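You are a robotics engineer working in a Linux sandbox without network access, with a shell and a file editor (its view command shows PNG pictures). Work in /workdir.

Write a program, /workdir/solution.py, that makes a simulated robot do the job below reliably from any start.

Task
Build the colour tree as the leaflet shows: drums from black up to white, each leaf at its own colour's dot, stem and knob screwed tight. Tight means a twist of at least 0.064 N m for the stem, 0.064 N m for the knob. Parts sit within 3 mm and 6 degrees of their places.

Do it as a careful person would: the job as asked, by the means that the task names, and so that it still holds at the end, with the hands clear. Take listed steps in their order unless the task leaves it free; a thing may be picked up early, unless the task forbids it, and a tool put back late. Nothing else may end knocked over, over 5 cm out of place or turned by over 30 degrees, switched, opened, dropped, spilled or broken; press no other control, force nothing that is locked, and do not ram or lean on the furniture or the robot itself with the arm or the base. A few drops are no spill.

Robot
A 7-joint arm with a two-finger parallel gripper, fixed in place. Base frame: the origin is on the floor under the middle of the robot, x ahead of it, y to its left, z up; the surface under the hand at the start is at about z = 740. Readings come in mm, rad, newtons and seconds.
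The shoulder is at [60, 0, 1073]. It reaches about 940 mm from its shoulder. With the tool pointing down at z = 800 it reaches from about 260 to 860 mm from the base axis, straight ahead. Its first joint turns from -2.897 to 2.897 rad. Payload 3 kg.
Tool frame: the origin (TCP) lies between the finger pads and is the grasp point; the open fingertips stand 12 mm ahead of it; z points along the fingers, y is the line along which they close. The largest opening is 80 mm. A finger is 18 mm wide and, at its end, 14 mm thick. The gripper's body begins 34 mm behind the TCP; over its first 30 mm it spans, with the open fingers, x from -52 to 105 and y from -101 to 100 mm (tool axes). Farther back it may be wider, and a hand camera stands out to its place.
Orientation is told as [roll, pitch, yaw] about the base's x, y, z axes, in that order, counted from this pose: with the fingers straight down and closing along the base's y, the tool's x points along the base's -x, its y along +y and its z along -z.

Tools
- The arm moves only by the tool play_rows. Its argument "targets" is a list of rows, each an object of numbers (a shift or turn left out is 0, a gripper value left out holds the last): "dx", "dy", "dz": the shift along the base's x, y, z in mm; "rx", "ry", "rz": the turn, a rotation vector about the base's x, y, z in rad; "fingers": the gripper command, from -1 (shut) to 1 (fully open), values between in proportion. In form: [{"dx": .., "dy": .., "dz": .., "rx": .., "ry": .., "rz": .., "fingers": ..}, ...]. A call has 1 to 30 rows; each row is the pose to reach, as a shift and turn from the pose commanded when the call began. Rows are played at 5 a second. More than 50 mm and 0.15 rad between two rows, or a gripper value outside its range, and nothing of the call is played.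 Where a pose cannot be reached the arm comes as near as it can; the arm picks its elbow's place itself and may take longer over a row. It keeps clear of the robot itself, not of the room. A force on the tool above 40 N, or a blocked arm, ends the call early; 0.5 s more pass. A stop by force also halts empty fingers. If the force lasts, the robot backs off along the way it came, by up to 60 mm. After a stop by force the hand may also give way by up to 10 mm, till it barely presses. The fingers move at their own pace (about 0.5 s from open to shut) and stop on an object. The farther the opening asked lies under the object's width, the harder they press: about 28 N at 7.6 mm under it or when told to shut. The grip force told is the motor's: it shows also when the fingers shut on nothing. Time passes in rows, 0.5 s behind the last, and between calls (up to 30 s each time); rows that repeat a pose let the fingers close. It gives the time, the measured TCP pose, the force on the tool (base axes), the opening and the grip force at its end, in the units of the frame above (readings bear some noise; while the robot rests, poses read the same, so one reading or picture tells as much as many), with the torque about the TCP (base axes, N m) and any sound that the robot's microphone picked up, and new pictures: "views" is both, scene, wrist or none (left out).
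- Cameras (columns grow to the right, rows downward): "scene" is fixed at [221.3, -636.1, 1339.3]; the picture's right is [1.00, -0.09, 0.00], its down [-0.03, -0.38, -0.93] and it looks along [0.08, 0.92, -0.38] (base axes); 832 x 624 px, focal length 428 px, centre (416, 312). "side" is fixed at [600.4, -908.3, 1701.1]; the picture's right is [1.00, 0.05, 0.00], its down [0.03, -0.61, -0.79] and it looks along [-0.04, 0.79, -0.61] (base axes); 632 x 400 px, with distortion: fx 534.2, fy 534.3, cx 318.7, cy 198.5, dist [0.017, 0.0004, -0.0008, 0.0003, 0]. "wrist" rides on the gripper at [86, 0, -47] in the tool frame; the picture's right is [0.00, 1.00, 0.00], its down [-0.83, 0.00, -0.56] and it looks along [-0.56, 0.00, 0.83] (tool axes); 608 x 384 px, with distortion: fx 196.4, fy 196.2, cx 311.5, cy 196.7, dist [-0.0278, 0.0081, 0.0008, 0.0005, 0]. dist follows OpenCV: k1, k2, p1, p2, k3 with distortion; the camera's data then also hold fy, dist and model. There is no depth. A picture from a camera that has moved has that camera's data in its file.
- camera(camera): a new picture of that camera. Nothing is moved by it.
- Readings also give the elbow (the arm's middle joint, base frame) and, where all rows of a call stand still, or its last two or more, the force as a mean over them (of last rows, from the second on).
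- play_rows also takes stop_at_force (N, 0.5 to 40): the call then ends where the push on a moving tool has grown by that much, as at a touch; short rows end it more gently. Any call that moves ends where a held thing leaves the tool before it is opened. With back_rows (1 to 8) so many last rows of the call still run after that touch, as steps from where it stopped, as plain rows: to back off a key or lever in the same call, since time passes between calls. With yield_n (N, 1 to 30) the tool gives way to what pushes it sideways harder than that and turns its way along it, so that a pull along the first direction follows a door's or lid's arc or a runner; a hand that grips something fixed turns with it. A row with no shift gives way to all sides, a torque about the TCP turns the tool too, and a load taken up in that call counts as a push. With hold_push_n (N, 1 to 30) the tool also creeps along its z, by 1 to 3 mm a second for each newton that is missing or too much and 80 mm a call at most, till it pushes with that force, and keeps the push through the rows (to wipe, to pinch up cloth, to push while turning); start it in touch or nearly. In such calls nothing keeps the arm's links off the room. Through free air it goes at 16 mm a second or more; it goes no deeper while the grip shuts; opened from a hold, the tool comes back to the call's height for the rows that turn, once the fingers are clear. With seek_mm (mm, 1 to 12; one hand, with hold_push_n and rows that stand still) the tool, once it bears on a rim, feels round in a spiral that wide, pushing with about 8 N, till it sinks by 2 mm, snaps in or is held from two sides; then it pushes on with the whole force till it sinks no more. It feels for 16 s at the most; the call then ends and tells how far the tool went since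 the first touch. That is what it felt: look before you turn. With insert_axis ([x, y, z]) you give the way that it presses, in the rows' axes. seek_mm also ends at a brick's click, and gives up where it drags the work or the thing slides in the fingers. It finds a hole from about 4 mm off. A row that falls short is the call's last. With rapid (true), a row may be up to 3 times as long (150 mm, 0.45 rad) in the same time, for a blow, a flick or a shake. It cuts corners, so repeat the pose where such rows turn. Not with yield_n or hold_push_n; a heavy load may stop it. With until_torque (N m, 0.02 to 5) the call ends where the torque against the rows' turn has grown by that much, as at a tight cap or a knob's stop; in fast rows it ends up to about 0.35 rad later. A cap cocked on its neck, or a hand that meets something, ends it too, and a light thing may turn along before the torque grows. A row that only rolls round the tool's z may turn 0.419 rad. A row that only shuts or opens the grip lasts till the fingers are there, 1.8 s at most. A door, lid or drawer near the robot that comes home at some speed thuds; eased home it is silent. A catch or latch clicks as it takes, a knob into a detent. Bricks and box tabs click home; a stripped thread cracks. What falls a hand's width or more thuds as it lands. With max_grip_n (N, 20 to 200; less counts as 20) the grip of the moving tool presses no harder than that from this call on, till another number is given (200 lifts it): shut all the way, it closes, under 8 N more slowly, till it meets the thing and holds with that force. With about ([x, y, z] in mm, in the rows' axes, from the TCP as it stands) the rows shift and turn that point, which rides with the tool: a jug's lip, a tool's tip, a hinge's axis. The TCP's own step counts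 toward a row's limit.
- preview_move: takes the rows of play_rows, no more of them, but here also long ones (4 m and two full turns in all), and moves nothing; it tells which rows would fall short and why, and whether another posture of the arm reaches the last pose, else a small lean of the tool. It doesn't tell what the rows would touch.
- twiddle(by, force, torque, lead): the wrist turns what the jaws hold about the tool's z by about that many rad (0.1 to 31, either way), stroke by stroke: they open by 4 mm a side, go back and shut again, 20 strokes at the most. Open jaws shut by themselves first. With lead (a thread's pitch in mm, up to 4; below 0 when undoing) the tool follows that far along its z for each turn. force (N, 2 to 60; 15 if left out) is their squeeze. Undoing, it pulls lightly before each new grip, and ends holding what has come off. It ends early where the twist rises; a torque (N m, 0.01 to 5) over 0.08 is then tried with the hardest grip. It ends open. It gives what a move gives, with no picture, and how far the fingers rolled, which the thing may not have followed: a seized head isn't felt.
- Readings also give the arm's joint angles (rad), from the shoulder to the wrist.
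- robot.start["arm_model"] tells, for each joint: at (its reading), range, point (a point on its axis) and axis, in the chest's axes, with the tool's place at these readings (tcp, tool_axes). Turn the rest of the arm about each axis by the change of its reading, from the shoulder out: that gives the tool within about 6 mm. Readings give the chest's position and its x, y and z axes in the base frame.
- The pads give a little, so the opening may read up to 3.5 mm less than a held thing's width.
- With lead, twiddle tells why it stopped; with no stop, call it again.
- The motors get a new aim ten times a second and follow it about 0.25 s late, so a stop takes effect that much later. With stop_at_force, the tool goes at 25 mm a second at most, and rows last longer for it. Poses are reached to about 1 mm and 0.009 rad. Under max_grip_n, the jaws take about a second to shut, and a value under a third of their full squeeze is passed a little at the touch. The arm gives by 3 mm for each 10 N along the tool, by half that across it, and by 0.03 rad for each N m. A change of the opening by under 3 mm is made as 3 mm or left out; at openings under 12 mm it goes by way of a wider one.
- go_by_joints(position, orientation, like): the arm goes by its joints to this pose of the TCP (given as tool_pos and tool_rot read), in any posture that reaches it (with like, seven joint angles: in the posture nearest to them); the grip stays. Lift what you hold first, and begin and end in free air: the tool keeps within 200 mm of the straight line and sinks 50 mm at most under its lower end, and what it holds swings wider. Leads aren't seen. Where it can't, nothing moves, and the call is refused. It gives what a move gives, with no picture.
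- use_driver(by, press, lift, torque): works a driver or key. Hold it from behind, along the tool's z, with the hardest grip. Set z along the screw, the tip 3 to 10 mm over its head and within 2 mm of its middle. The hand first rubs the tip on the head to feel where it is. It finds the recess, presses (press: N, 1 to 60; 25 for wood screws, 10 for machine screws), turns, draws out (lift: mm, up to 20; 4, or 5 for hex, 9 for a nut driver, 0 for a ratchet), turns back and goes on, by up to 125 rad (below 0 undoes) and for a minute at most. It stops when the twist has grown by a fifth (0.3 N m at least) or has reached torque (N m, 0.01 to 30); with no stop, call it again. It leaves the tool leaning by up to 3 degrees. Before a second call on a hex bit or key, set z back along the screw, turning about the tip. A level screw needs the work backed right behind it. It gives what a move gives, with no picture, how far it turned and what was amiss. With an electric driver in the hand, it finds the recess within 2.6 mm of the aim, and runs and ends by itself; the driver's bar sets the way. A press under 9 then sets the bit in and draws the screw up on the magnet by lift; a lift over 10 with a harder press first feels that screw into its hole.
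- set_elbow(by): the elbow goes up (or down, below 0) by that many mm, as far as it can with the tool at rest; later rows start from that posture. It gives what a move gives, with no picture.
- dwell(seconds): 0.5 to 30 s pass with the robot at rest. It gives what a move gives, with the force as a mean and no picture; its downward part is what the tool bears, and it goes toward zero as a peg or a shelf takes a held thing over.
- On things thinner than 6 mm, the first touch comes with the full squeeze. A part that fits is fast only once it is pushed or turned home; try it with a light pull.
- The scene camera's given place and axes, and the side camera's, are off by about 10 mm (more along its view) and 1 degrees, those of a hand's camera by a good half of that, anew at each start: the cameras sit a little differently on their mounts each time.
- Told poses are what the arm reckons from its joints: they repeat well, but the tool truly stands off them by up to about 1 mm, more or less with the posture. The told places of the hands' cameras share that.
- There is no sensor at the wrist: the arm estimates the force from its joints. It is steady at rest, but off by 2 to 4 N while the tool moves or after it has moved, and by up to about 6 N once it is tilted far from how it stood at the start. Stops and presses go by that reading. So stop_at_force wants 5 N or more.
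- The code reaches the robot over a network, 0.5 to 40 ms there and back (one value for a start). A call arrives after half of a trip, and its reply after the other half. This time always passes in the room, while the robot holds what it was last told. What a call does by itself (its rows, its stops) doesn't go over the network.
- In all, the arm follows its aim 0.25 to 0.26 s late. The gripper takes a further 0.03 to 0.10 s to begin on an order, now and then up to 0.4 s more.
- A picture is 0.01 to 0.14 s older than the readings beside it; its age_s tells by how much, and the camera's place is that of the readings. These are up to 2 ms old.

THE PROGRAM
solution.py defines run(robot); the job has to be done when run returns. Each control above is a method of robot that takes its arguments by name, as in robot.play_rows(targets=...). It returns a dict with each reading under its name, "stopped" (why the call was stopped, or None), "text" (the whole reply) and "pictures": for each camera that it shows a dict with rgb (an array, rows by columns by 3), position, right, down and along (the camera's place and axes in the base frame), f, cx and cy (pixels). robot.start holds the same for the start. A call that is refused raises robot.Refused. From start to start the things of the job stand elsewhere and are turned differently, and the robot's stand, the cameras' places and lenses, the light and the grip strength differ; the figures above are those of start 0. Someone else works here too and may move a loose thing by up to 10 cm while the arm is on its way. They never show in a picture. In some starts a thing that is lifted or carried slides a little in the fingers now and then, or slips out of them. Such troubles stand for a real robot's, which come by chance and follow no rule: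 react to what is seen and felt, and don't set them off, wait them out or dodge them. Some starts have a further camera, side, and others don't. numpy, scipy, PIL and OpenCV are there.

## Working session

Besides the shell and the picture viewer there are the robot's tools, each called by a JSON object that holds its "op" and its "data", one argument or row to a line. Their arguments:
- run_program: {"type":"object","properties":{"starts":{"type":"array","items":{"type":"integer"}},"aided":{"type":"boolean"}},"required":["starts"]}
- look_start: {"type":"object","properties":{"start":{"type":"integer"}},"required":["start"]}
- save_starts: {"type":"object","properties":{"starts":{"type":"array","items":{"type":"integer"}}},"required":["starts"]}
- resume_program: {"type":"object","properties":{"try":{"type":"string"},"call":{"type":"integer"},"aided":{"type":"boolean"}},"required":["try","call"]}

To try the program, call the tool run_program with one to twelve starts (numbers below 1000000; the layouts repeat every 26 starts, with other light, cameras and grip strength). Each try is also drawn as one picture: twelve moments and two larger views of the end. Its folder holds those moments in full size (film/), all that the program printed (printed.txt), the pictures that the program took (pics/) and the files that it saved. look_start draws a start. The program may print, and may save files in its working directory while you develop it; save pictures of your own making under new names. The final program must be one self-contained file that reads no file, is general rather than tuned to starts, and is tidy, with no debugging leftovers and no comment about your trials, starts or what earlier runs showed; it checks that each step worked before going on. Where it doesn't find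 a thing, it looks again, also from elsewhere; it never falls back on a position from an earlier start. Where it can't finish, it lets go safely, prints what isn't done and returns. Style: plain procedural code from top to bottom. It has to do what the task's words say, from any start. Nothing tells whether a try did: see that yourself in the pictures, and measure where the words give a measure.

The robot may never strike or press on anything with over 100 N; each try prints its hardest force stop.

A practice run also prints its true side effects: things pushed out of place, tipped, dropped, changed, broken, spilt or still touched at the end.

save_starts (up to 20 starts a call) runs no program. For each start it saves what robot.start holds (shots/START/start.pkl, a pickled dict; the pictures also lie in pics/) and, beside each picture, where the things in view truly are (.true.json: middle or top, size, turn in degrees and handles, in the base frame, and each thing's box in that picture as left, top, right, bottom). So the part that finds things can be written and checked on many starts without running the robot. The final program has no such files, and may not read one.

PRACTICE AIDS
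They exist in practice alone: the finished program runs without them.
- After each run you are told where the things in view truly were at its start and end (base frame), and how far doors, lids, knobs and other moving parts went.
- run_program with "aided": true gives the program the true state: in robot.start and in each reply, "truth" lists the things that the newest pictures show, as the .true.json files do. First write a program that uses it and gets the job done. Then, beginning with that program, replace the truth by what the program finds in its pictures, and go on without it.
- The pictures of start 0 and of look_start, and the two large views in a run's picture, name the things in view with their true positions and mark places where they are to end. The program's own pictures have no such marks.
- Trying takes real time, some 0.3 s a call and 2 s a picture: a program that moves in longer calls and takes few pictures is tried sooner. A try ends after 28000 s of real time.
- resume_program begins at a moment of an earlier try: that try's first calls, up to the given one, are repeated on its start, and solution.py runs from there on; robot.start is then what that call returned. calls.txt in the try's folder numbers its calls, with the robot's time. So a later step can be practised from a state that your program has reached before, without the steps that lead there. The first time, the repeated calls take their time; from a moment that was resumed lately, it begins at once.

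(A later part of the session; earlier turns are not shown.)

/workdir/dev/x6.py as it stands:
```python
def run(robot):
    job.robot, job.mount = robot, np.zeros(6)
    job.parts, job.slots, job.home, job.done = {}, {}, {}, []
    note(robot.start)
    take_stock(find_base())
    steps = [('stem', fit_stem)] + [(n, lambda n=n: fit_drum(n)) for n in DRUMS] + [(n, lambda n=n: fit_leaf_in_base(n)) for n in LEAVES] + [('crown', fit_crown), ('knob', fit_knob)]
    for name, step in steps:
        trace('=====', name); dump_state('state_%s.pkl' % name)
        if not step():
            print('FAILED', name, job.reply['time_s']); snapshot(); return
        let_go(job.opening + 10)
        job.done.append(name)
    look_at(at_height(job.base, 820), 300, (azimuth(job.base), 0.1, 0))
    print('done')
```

View /workdir/v/a.png

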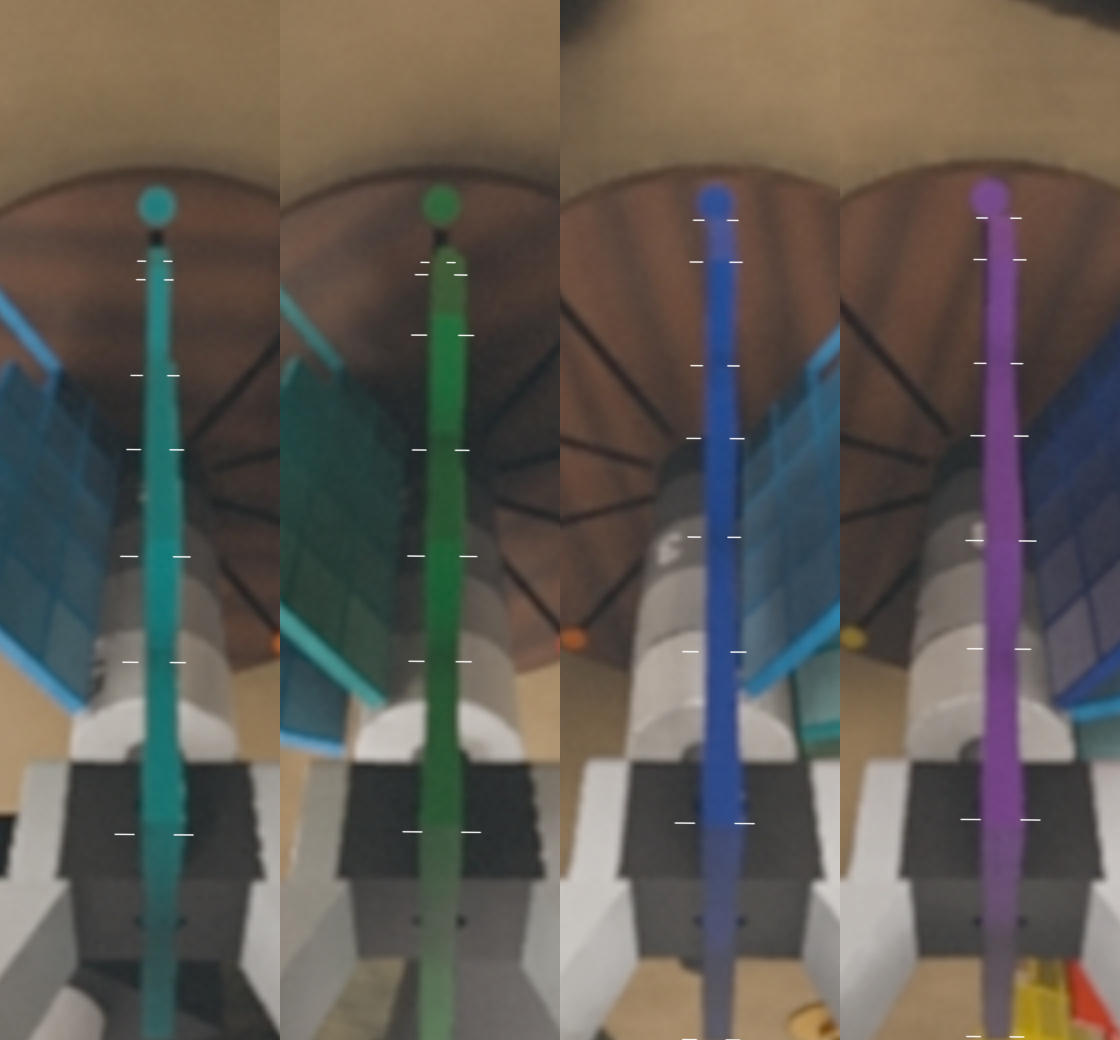

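```bash
cd /workdir && ls && cat mk.sh && wc -l src/*.py dev/dbg.py dev/x6.py && cat src/00_head.py src/10_geo.py src/15_move.py
```

```text
__pycache__
dev
mk.sh
pics
runs
shots
solution.py
src
start0
v
#!/bin/bash
# mk.sh [experiment]  : builds solution.py with the debug helpers
cd /workdir; cat src/[0-9]*.py dev/dbg.py $1 > solution.py; python3 -m py_compile solution.py
   59 src/00_head.py
  118 src/10_geo.py
  126 src/15_move.py
  102 src/20_base.py
   38 src/30_survey.py
  157 src/40_round.py
  231 src/50_leaves.py
   86 src/60_room.py
  169 src/70_rounds.py
  195 src/80_planting.py
   25 dev/dbg.py
   14 dev/x6.py
 1320 total
"""Builds the colour tree: stem, five drums, ten leaves, crown disc and knob.

Everything is found with the wrist camera, which is first calibrated on the dots of the base.
Lengths are in mm and angles in rad. A hand attitude is (yaw, pitch, roll): at zero pitch and
roll the fingers point down, and the camera looks from behind them along the yaw.
"""
from types import SimpleNamespace

import cv2
import numpy as np
from scipy.ndimage import gaussian_filter1d, map_coordinates
from scipy.optimize import least_squares
from scipy.spatial.transform import Rotation

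TABLE = 740.0
BASE_TOP, BASE_RADIUS = TABLE + 24, 104.0
DOT_Z, DOT_RING, DOT_RADIUS = BASE_TOP + 0.4, 98.0, 5.25
DOTS = {  # counter-clockwise round the base, with their usual look
    'green': (25, 81, 37), 'teal': (21, 100, 101), 'light blue': (32, 113, 165),
    'dark blue': (30, 48, 107), 'purple': (85, 48, 109), 'pink': (175, 56, 100),
    'red': (144, 18, 6), 'orange': (162, 67, 6), 'yellow': (154, 123, 11), 'lime': (91, 111, 16)}
DOT_ANGLES = np.arange(10) * np.pi / 5
LEAVES = {  # in the leaflet's order, with the cells of each row from the top down
    'light blue': (3, 5, 4, 3, 2), 'teal': (3, 4, 4, 3, 2), 'green': (3, 4, 5, 3, 2),
    'dark blue': (3, 3, 4, 5, 4), 'lime': (4, 5, 3, 2, 1), 'purple': (3, 4, 4, 5, 3),
    'yellow': (5, 4, 3, 2, 1), 'pink': (4, 5, 4, 3, 2), 'red': (3, 4, 5, 4, 2),
    'orange': (3, 5, 4, 2, 1)}

CELL, ROW, FOOT_LENGTH, LEAF_HEIGHT, LEAF_HALF = 17.0, 24.0, 68.0, 133.0, 2.0
RACK_FLOOR, RACK_TOP, RACK_PITCH = TABLE + 6, TABLE + 26, 38.0
SLOT_FLOOR, SLOT_START = BASE_TOP - 14, 22.5
DRUMS = ('black drum', 'dark grey drum', 'mid grey drum', 'pale grey drum', 'white drum')
DRUM_HEIGHT = 24.0
STACK_TOP, STEM_SHOULDER, STEM_TIP = BASE_TOP + 120, BASE_TOP + 134, BASE_TOP + 145
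KINDS = {'stem': 'holder', **dict.fromkeys(DRUMS, 'drum'), 'crown': 'crown', 'knob': 'knob'}
SHAPES = {  # outlines of the round parts as (radius, height); the stem stands in a holder
    'drum': ((19.6, 0), (19.6, 24)), 'knob': ((14, 0), (14, 14), (9, 20)),
    'holder': ((25.5, 0), (25.5, 20)), 'crown': ((35.3, 0), (35.3, 3))}
GRIPS = {'holder': (144, 11), 'drum': (22, 38), 'crown': (18, 27), 'knob': (16, 28)}  # height, width
LEAF_GRIP = RACK_FLOOR + 128
TWIST = 0.1
SWEEP = ((0, 3, 0), (-1.5, 3, 0.05), (-3, 3, 0.1), (-3, 2, 0.15), (-3, 0.5, 0.15), (-3, -0.5, 0.15),
         (-2, -1, 0.15), (-1, -1.2, 0.15), (0, -1.2, 0.15), (1, -1.5, 0.15), (2, -1.7, 0.15), (2, -1.7, 0.15),
         (1, -2, 0.12), (1, -2, 0.09), (1, -2, 0.06), (1, -2, 0.03), (1, -2, 0), (0, -2.5, 0), (0, -2.5, 0))

SHOULDER = np.array([60.0, 0.0, 1073.0])
CAMERA_IN_TOOL = np.array([86.0, 0.0, -47.0])
CAMERA_AXIS = np.array([-0.562, 0.0, 0.827])
UP = np.array([0.0, 0.0, 1.0])
CLEAR, HIGH = TABLE + 215, TABLE + 335  # heights that clear the tree, and also the leaflet
SPARE = 20.0

job = SimpleNamespace()


class Stuck(Exception):
    """A step can't be finished."""


# ---------------------------------------------------------------- geometry and pictures

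def wrap(angle):
    return (angle + np.pi) % (2 * np.pi) - np.pi


def heading(angle):
    """Level unit vector(s) at that angle."""
    return np.stack([np.cos(angle), np.sin(angle), np.zeros_like(angle)], -1)


def at_height(p, z):
    return np.array([p[0], p[1], z], float)


def azimuth(p):
    return np.arctan2(p[1] - SHOULDER[1], p[0] - SHOULDER[0])


def apart(p, q):
    return np.hypot(p[0] - q[0], p[1] - q[1])


def turned(rotvec):
    return Rotation.from_rotvec(rotvec).as_matrix()


def turn_between(axes, other):
    return Rotation.from_matrix(other @ axes.T).as_rotvec()


def tool_axes(attitude):
    return Rotation.from_euler('xyz', attitude[::-1]).as_matrix() @ np.diag([-1.0, 1.0, -1.0])


def attitude_of(axes):
    return Rotation.from_matrix(axes @ np.diag([-1.0, 1.0, -1.0])).as_euler('xyz')[::-1]


def view_of(reply):
    """The wrist picture of a reply, with the camera's data and the tool's pose."""
    c = reply['pictures']['wrist']
    return SimpleNamespace(
        rgb=np.asarray(c['rgb'], np.float32), place=np.array(c['position'], float),
        axes=np.array([c['right'], c['down'], c['along']], float),
        focal=np.array([c['f'], c.get('fy', c['f'])]), centre=np.array([c['cx'], c['cy']]),
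        dist=np.array(c.get('dist', np.zeros(5)), float), tcp=np.array(reply['tool_pos'], float),
        tool=tool_axes(np.array(reply['tool_rot'])[::-1]), opening=reply['opening'])


def camera_pose(view, mount=None):
    """The camera's place and axes, corrected for how it truly sits on its mount."""
    mount = job.mount if mount is None else mount
    return view.place + mount[:3] @ view.axes, turned(mount[3:]).T @ view.axes


def project(view, points, mount=None):
    """Pixels of points; what lies behind or far beside the camera lands outside the picture."""
    place, axes = camera_pose(view, mount)
    q = (np.asarray(points, float) - place) @ axes.T
    depth = np.maximum(q[..., 2], 1e-3)
    x, y = np.clip(q[..., 0] / depth, -3, 3), np.clip(q[..., 1] / depth, -3, 3)
    k1, k2, p1, p2, k3 = view.dist
    r = x * x + y * y
    g = 1 + r * (k1 + r * (k2 + r * k3))
    return view.centre + view.focal * np.stack([x * g + 2 * p1 * x * y + p2 * (r + 2 * x * x),
                                                y * g + p1 * (r + 2 * y * y) + 2 * p2 * x * y], -1)


def in_sight(view, points):
    """Which points lie in the picture and are not behind the robot's own hand."""
    uv = project(view, points)
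    rows, columns = view.rgb.shape[:2]
    framed = (uv[..., 0] > 2) & (uv[..., 0] < columns - 3) & (uv[..., 1] > 2) & (uv[..., 1] < rows - 45)
    eye = (camera_pose(view)[0] - view.tcp) @ view.tool
    ray = (np.asarray(points, float) - view.tcp) @ view.tool - eye
    for x in (-12.0, 0.0, 12.0):
        t = (x - eye[0]) / np.minimum(ray[..., 0], -1e-6)
        side = np.abs(eye[1] + t * ray[..., 1]) - view.opening / 2
        z = eye[2] + t * ray[..., 2]
        framed &= ~((t < 1) & (z < 15) & (side > -3) & (side < 19 + np.clip(8 - z, 0, 40)))
    return framed


def sample(image, uv):
    """Picture values at an array of pixels."""
    flat = np.asarray(uv, np.float32).reshape(-1, 2)
    padded = np.concatenate([flat, np.zeros((-len(flat) % 512, 2), np.float32)]).reshape(-1, 512, 2)
    values = cv2.remap(image, padded[..., 0], padded[..., 1], cv2.INTER_LINEAR, borderMode=cv2.BORDER_REPLICATE)
    return values.reshape(-1, *image.shape[2:])[:len(flat)].reshape(np.shape(uv)[:-1] + image.shape[2:])


def colours_at(view, points):
    return sample(view.rgb, project(view, points))


def level_grid(middle, half, step):
    """A square of points on the level plane through middle; columns run along x, rows along y."""
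    ticks = np.arange(-half, half + step / 2, step)
    x, y = np.meshgrid(ticks, ticks)
    return np.asarray(middle, float) + np.stack([x, y, np.zeros_like(x)], -1)


def blurred(image, sigma):
    return cv2.GaussianBlur(np.asarray(image, np.float32), (0, 0), sigma)


def shifted(image, dx, dy):
    """The image as read dx columns and dy rows further on."""
    return cv2.warpAffine(image, np.array([[1.0, 0, -dx], [0, 1.0, -dy]]), image.shape[1::-1])


def tint(rgb):
    """Colour without its brightness."""
    rgb = np.asarray(rgb, np.float32) + 6
    return rgb / np.linalg.norm(rgb, axis=-1, keepdims=True)


# ---------------------------------------------------------------- moving

def note(reply, aim=None):
    """Keeps the newest readings, and the pose last commanded: aim, or else the one read."""
    job.reply, job.opening = reply, reply['opening']
    job.tcp = np.array(reply['tool_pos'], float)
    job.tool = tool_axes(np.array(reply['tool_rot'])[::-1])
    job.attitude = attitude_of(job.tool)
    around = azimuth(job.tcp) - reply['joint angles'][6]
    job.attitude[0] = around + wrap(job.attitude[0] - around)
    job.aim = aim or (job.tcp, job.tool)
    return reply['stopped']


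def within_wrist_range(attitude, p):
    """The same attitude, its yaw counted so that the wrist can take it at p."""
    middle = azimuth(p) + np.pi / 4
    return np.array([middle + wrap(attitude[0] - middle), attitude[1], attitude[2]])


def spare_reach(p, attitude):
    """How many mm the arm has left before it is stretched out, at that pose."""
    along = tool_axes(np.asarray(attitude, float))[:, 2]
    to_wrist = np.asarray(p) - 207 * along - SHOULDER
    lengthwise = to_wrist @ along
    crosswise = np.linalg.norm(to_wrist - lengthwise * along)
    return 717 - np.hypot(lengthwise, crosswise - 88)


def finger_command(opening):
    return float(np.clip(opening / 40 - 1, -1, 1))


def play(poses, opening=None, picture=False, **options):
    """Plays a list of (position, tool axes); tells why it was stopped, if it was."""
    for first in range(0, len(poses), 30):
        part, rows = poses[first:first + 30], []
        for p, axes in part:
            values = np.r_[p - job.aim[0], turn_between(job.aim[1], axes)]
            rows.append(dict(zip(('dx', 'dy', 'dz', 'rx', 'ry', 'rz'), map(float, values))))
            if opening is not None:
                rows[-1]['fingers'] = finger_command(opening)
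        if picture and first + 30 >= len(poses):
            options['views'] = 'wrist'
        stopped = note(job.robot.play_rows(targets=rows, **options))
        trace('play', job.tcp, job.attitude, 'err', job.tcp - p, 'F', job.reply['ft_force'], job.opening, stopped or '', 't', job.reply['time_s'])
        error, twist = job.tcp - p, turn_between(axes, job.tool)
        if stopped or np.linalg.norm(error) > 5 or np.linalg.norm(twist) > 0.04:
            return stopped or 'short'
        trust = 0.0 if 'stop_at_force' in options else 0.4
        job.aim = (p + trust * error, turned(trust * twist) @ axes)
    return None


def path(p, attitude, step, swing):
    """Poses in even steps from the tool's pose to another; shorter ones with the arm stretched."""
    shift, turn = np.asarray(p, float) - job.tcp, np.asarray(attitude, float) - job.attitude
    count = max(1, np.ceil(np.linalg.norm(shift) / step), np.ceil(np.linalg.norm(turn) / swing))
    poses, t = [], 0.0
    while t < 1 - 1e-6:
        spare = spare_reach(job.tcp + shift * t, job.attitude + turn * t)
        t = min(1.0, t + np.clip(spare / 60, min(1.0, 8 / step), 1) / count)
        poses.append((job.tcp + shift * t, tool_axes(job.attitude + turn * t)))
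    return poses


def move(p, attitude=None, step=45.0, swing=0.13, rest=0, **options):
    """Goes straight to a pose and rests there for so many rows; tells why it was stopped, if it was."""
    attitude = job.attitude if attitude is None else np.asarray(attitude, float)
    for _ in range(4):
        poses = path(p, attitude, step, swing)
        stopped = play(poses + poses[-1:] * rest, **options)
        if stopped != 'short':
            break
        trace('short', job.reply['text'])
        step, swing = step / 2, swing / 2
    return stopped


def go(pose, **options):
    return move(pose[0], within_wrist_range(attitude_of(pose[1]), pose[0]), **options)


def travel(p, attitude, clear=HIGH, **options):
    """Goes to a pose by way of the height clear, where nothing stands in the way."""
    attitude = within_wrist_range(attitude, p)
    stopped = None
    if job.tcp[2] < clear - 5:
        stopped = move(at_height(job.tcp, clear))
    if p[2] < clear - 5:
        stopped = stopped or move(at_height(p, clear), attitude)
    return stopped or move(p, attitude, rest=2, **options)


def set_fingers(opening):
    note(job.robot.play_rows(targets=[{'fingers': finger_command(opening)}] * 2), job.aim)
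    return job.opening


def snapshot():
    """A picture from where the hand is now."""
    if 'wrist' not in (job.reply.get('pictures') or {}):
        note(job.robot.play_rows(targets=[{}], views='wrist'), job.aim)
    view = view_of(job.reply)
    keep(view)
    return view


def look_from(p, attitude, **options):
    travel(p, attitude, picture=True, **options)
    return snapshot()


def look_at(target, distance, attitude, **options):
    """A picture from that distance, with the target a little before the picture's middle."""
    axes = tool_axes(np.asarray(attitude, float))
    aim = turned([0, 0.2, 0]) @ CAMERA_AXIS
    return look_from(target - axes @ (CAMERA_IN_TOOL + aim * distance), attitude, **options)


def look_round(angle, radius, pitch=0.2):
    """A picture from high up, looking outward from the robot at that azimuth."""
    p = at_height(SHOULDER + radius * heading(angle), HIGH)
    return look_from(p, (angle, pitch, 0), opening=80)
```

```bash
cd /workdir && cat src/20_base.py src/30_survey.py src/40_round.py
```

```text
# ---------------------------------------------------------------- the base and the camera's mount

def dot_places(base):
    """Middles of the ten dots of a base at (x, y, angle of the first dot)."""
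    return at_height(base, DOT_Z) + DOT_RING * heading(base[2] + DOT_ANGLES)


def search_base(view, middle, half):
    """The best match for a ring of ten dots with a dark slot leading to each: (score, base)."""
    step = 2.0
    grid = level_grid(at_height(middle, DOT_Z), half, step)
    seen = cv2.erode(in_sight(view, grid).astype(np.uint8), np.ones((5, 5)))
    image = np.log(colours_at(view, grid) + 12)
    dots = np.minimum(np.linalg.norm(blurred(image, 1.2) - blurred(image, 3.5), axis=2), 0.25) * seen
    grey = image.mean(2)
    slots = np.clip(blurred(grey, 3) - blurred(grey, 0.7), -0.15, 0.15) * seen
    slots = blurred(slots, 0.7)
    best = (-np.inf, None)
    for angle in np.arange(18) * np.pi / 90:
        score = np.zeros_like(dots)
        for way in angle + DOT_ANGLES:
            on, off = heading(way)[:2] / step, heading(way + np.pi / 10)[:2] / step
            score += shifted(dots, *on * DOT_RING) - shifted(dots, *off * 85)
            for radius in (45, 62, 79):
                score += 0.5 * (shifted(slots, *on * radius) - shifted(slots, *off * radius))
        peak = np.unravel_index(score.argmax(), score.shape)
        if score[peak] > best[0]:
            best = (score[peak], np.array([*grid[peak][:2], angle]))
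    score, base = best
    found, usual = tint(colours_at(view, dot_places(base))), tint(list(DOTS.values()))
    match = [np.sum(np.roll(found, -k, 0) * usual) for k in range(10)]
    base[2] += DOT_ANGLES[np.argmax(match)]
    return score * (max(match) > 9.3), base


def locate_dot(view, guess):
    """The middle of the dot near guess, or None if no whole dot is seen there."""
    step = 0.4
    offsets = level_grid(np.zeros(3), 9.2, step)
    radius = np.linalg.norm(offsets, axis=2)
    middle = np.array(guess, float)
    for turn in range(6):
        if not in_sight(view, middle + offsets[::23, ::23] * 0.7).all():
            return None
        image = colours_at(view, middle + offsets)
        inner = np.median(image[radius < 3], 0)
        outer = np.median(image[(radius > 6.5) & (radius < 8)], 0)
        contrast = np.linalg.norm(inner - outer) + 1e-3
        weight = np.clip((0.65 - np.linalg.norm(image - inner, axis=2) / contrast) / 0.3, 0, 1)
        weight = weight * (radius < (9 if turn < 2 else 6.8)) + 1e-9
        middle = middle + np.tensordot(weight, offsets) / weight.sum()
    size = np.sqrt(weight.sum() / np.pi) * step
    return middle if contrast > 18 and abs(size - DOT_RADIUS) < 0.8 else None


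def dots_in(view, base):
    """Numbers and places of the dots that a view shows near where they are expected."""
    found = [(k, locate_dot(view, p)) for k, p in enumerate(dot_places(base))]
    found = [(k, p) for k, p in found if p is not None]
    return np.array([k for k, _ in found], int), np.array([p for _, p in found]).reshape(-1, 3)


def calibrate(views, base):
    """Finds how the camera sits on its mount, and the base, from the dots in several views."""
    sightings = []
    for view in views:
        score, rough = search_base(view, base, 135)
        if score > 1.2:
            numbers, places = dots_in(view, rough)
            sightings.append((view, numbers, project(view, places)))
    if sum(len(numbers) >= 5 for _, numbers, _ in sightings) < 4:
        return None

    def misfit(x):
        dots = dot_places(x[:3]) + UP * x[3]
        errors = [(project(view, dots[numbers], x[4:]) - uv).ravel() for view, numbers, uv in sightings]
        return np.concatenate(errors + [[x[3] * 0.4], x[4:7] * 0.02, x[7:] * 10])

    fit = least_squares(misfit, np.r_[base, np.zeros(7)], loss='soft_l1', f_scale=0.3, x_scale='jac')
    spread = np.median(np.abs(fit.fun))
    trace('calibration', fit.x, spread, [len(n) for _, n, _ in sightings])
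    if spread > 0.4:
        return None
    job.mount = fit.x[4:]
    return fit.x[:3]


def update_base(view):
    """Corrects the base's pose from the dots in a view; tells whether enough of them agreed."""
    numbers, places = dots_in(view, job.base)
    if len(numbers) < 3:
        return False
    fit = least_squares(lambda base: (dot_places(base)[numbers] - places)[:, :2].ravel(), job.base,
                        loss='cauchy', f_scale=0.25, x_scale=[1, 1, 0.01])
    agreeing = np.linalg.norm(fit.fun.reshape(-1, 2), axis=1) < 0.6
    trace('base', fit.x, fit.x - job.base, len(numbers), agreeing.sum(), np.abs(fit.fun).mean())
    if agreeing.sum() < 3:
        return False
    job.base = fit.x
    return True


# ---------------------------------------------------------------- getting to know the table

def learn_colours(views):
    """Takes the table's colour from round the base, and each leaf's hue from its dot."""
    ring = at_height(job.base, TABLE) + 135 * heading(np.arange(90) * np.pi / 45)
    job.table_colour = np.median(np.concatenate([colours_at(v, ring)[in_sight(v, ring)] for v in views]), 0)
    dots = np.median([colours_at(view, dot_places(job.base)) for view in views], 0)
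    job.hues = dict(zip(DOTS, hue_and_saturation(dots)[0]))


def find_base():
    """Looks round till the base is seen, then calibrates the camera on it."""
    here = azimuth(job.tcp)
    for angle in (0.45, here, -0.2, 1.1, -0.85, 1.7, -1.5):
        view = look_round(angle, 500)
        score, base = search_base(view, SHOULDER + 560 * heading(angle), 480)
        if score < 2:
            continue
        middle, toward = at_height(base, DOT_Z), azimuth(base)
        views = [look_at(middle, distance, (toward + yaw, pitch, 0), clear=TABLE + 220)
                 for distance, yaw, pitch in ((290, -1.5, 0.35), (280, -0.5, -0.05), (270, 0.4, 0.3),
                                              (380, 1.3, 0.15), (260, 2.6, 0.45))]
        base = calibrate(views + [view], base)
        if base is not None:
            job.base = base
            learn_colours(views)
            return views + [view]
    raise Stuck('the base was not found')


def survey():
    """Pictures of the whole table from an inner and an outer arc."""
    toward = azimuth(job.base)
    stations = ((0, 440), (0.5, 440), (0.95, 520), (0.62, 690), (0.3, 690), (-0.3, 690), (-0.62, 690),
                (-0.9, 560), (-0.5, 440))
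    return [look_round(toward + turn, radius, 0.12) for turn, radius in stations]


# ---------------------------------------------------------------- round parts

def outline(view, foot, rings, ways):
    """Points of the outline of an upright round part, for level directions ways."""
    eye = camera_pose(view)[0]
    radius, height = np.array(rings, float).T
    scale = 1 / np.maximum(eye[2] - foot[2] - height, 1)
    ring = ((((foot - eye) @ ways.T)[:, None] + radius) * scale).argmax(1)
    return foot + ways * radius[ring, None] + UP * height[ring, None]


def edge_strength(view, points, ways, ticks):
    """How sharply the colour changes at each tick along a line through each point, from 0 to 1."""
    lines = colours_at(view, points[:, None] + ticks[:, None] * ways[:, None])
    pixel = np.linalg.norm(points.mean(0) - view.place) / view.focal[0] / (ticks[1] - ticks[0])
    slope = np.linalg.norm(gaussian_filter1d(lines, 0.5 * pixel, axis=1, order=1), axis=2) * pixel
    return slope / (slope + 0.3 * job.table_colour.mean())


def best_shift(strength, ticks, ways, reach):
    """The level shift that lays an outline on the strongest edges, and their mean strength."""
    shift, rows = np.zeros(3), np.arange(len(ways))
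    for half, step in ((reach, 0.8), (0.8, 0.1)):
        shifts = level_grid(shift, half, step).reshape(-1, 3)
        columns = (shifts @ ways.T - ticks[0]) / (ticks[1] - ticks[0])
        score = map_coordinates(strength, [np.broadcast_to(rows, columns.shape), columns], order=1).mean(1)
        shift = shifts[score.argmax()]
    return shift, score.max()


def fit_round(views, foot, rings, reach=6.0):
    """Where a round part of that shape stands near foot, and how well its outline stands out."""
    ways = heading(np.arange(40) * np.pi / 20)
    ticks = np.arange(-1.5 * reach - 6, 1.5 * reach + 6, 0.25)
    strengths, seen_ways = [], []
    for view in views:
        points = outline(view, foot, rings, ways)
        seen = in_sight(view, points)
        if seen.sum() >= 16:
            strengths.append(edge_strength(view, points[seen], ways[seen], ticks))
            seen_ways.append(ways[seen])
    if not strengths:
        return foot, 0.0
    strength, ways = np.concatenate(strengths), np.concatenate(seen_ways)
    shift, score = best_shift(strength, ticks, ways, reach)
    columns = (shift @ ways.T - ticks[0]) / 0.25
    outside = map_coordinates(strength, [np.arange(len(ways)), columns + 20], order=1).mean()
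    return foot + shift, score - outside


def unlike_table(view):
    """For each pixel, from 0 to 1, how little it looks like the bare table."""
    ratio = np.log((blurred(view.rgb, 0.7) + 4) / (job.table_colour + 4))
    light = ratio.mean(2)
    hue = np.linalg.norm(ratio - light[..., None], axis=2)
    return np.clip(np.maximum(hue / 0.3, (-light - 0.5) / 0.6), 0, 1).astype(np.float32)


def covered(views, grid):
    """How surely something lies on the table at each point, going by the steepest views of it."""
    total, weights = 1e-6, 1e-6
    for view in views:
        ray = view.place - grid
        steepness = (ray[..., 2] / np.linalg.norm(ray, axis=-1)) ** 8 * in_sight(view, grid)
        unlike = sample(unlike_table(view), project(view, grid))
        weight = steepness * (1.15 - unlike)
        total, weights = total + weight * unlike, weights + weight
    return (total / weights).astype(np.float32)


def blobs(views, middle, half):
    """Places where something small stands on the table."""
    grid = level_grid(at_height(middle, TABLE + 14), half, 2.0)
    taken = covered(views, grid)
    stands_out = np.zeros_like(taken)
    for radius in (11, 17, 30):
        around = [shifted(1 - taken, *way[:2] * (radius + 14) / 2) for way in heading(np.arange(16) * np.pi / 8)]
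        clear = np.sort(around, 0)[3:9].mean(0)
        stands_out = np.maximum(stands_out, blurred(taken, radius / 4) + clear - 1)
    stands_out = blurred(stands_out, 2)
    peaks = (stands_out == cv2.dilate(stands_out, np.ones((15, 15)))) & (stands_out > 0.2)
    order = np.argsort(-stands_out[peaks])[:24]
    return [(at_height(p, TABLE), strength) for p, strength in zip(grid[peaks][order], stands_out[peaks][order])]


def shade(views, foot, inner, outer, height):
    """The colour of a level ring of a part, as a share of the table's colour beside it."""
    ways = heading(np.arange(24) * np.pi / 12)
    ring = np.concatenate([foot + UP * height + ways * radius for radius in (inner, outer)])
    beside = np.concatenate([foot + ways * radius for radius in (52, 66)])
    shares = []
    for view in views:
        steep = (view.place[2] - foot[2]) > 0.9 * apart(view.place, foot)
        if steep and in_sight(view, ring).all():
            around = colours_at(view, beside)
            bare = np.argsort(np.linalg.norm(tint(around) - tint(job.table_colour), axis=1))[:24]
            shares.append(np.median(colours_at(view, ring), 0) / (np.percentile(around[bare], 65, axis=0) + 1))
    return np.median(shares, 0) if shares else np.zeros(3)


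def colour_fits(kind, share):
    """Whether that shade suits the kind: the crown is of brass, the others are grey or black."""
    blueness = share[2] / (share[0] + 1e-3)
    return {'crown': 0 < blueness < 1.05, 'knob': blueness > 1.2 and share[1] < 0.6,
            'drum': blueness > 1.25, 'holder': blueness > 1.25 and share[1] > 0.6}[kind]


def find_round_parts(views, names):
    """Where the named round parts stand. Drums are told apart by their order from dark to light."""
    candidates = []
    for spot, strength in blobs(views, job.base, 700):
        near = [view for view in views if apart(view.place, spot) < 480]
        for kind, rings in SHAPES.items():
            foot, score = fit_round(near, fit_round(near, spot, rings, 10.0)[0], rings, 2.0)
            radius, height = rings[-1]
            share = shade(near, foot, 0.55 * radius, 0.8 * radius, height)
            if score > 0.1 and colour_fits(kind, share) and apart(foot, job.base) > BASE_RADIUS + radius - 3:
                candidates.append((score * (0.5 + strength), kind, foot, share[1]))
    found, taken = {kind: [] for kind in SHAPES}, []
    for score, kind, foot, light in sorted(candidates, key=lambda candidate: -candidate[0]):
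        if score > 0.15 and all(apart(foot, other) > 28 for other in taken):
            trace('candidate', kind, score, foot, light)
            found[kind].append((light, foot))
            taken.append(foot)
    parts = {}
    for kind in SHAPES:
        wanted = [name for name in names if KINDS[name] == kind]
        if len(found[kind]) >= len(wanted):
            by_light = sorted(found[kind][:len(wanted)], key=lambda part: part[0])
            parts.update({name: foot for name, (_, foot) in zip(wanted, by_light)})
    return parts


def large_things(views):
    """Points round the foot of whatever is large and not bare table, such as the leaflet."""
    grid = level_grid(at_height(job.base, TABLE), 500, 4.0)
    solid = (blurred(covered(views, grid), 2) > 0.7).astype(np.uint8)
    solid = cv2.morphologyEx(solid, cv2.MORPH_CLOSE, np.ones((5, 5)))
    solid = cv2.morphologyEx(solid, cv2.MORPH_OPEN, cv2.getStructuringElement(cv2.MORPH_ELLIPSE, (7, 7)))
    _, labels, sizes, _ = cv2.connectedComponentsWithStats(solid)
    solid *= sizes[labels, cv2.CC_STAT_AREA] > 2000
    return grid[solid > cv2.erode(solid, np.ones((3, 3)))][::2]


def fit_stem_end(view, end):
    """Where the lower end of the held stem is, near end, from the half of its outline that shows."""
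    back = np.arctan2(view.tool[1, 0], view.tool[0, 0])
    rim, sides = np.radians(np.arange(-90, 91, 15)), np.radians([-90, 90] * 4)
    ways = heading(back + np.r_[rim, sides, rim[4:9]])
    rings = [(5.5, 12)] * len(rim) + [(5.5, 17 + 5 * (k // 2)) for k in range(8)] + [(3, 0)] * 5
    radius, height = np.array(rings).T
    ticks = np.arange(-22, 22, 0.25)
    strength = edge_strength(view, end + ways * radius[:, None] + UP * height[:, None], ways, ticks)
    shift, score = best_shift(strength, ticks, ways, 10.0)
    return end + shift, score
```

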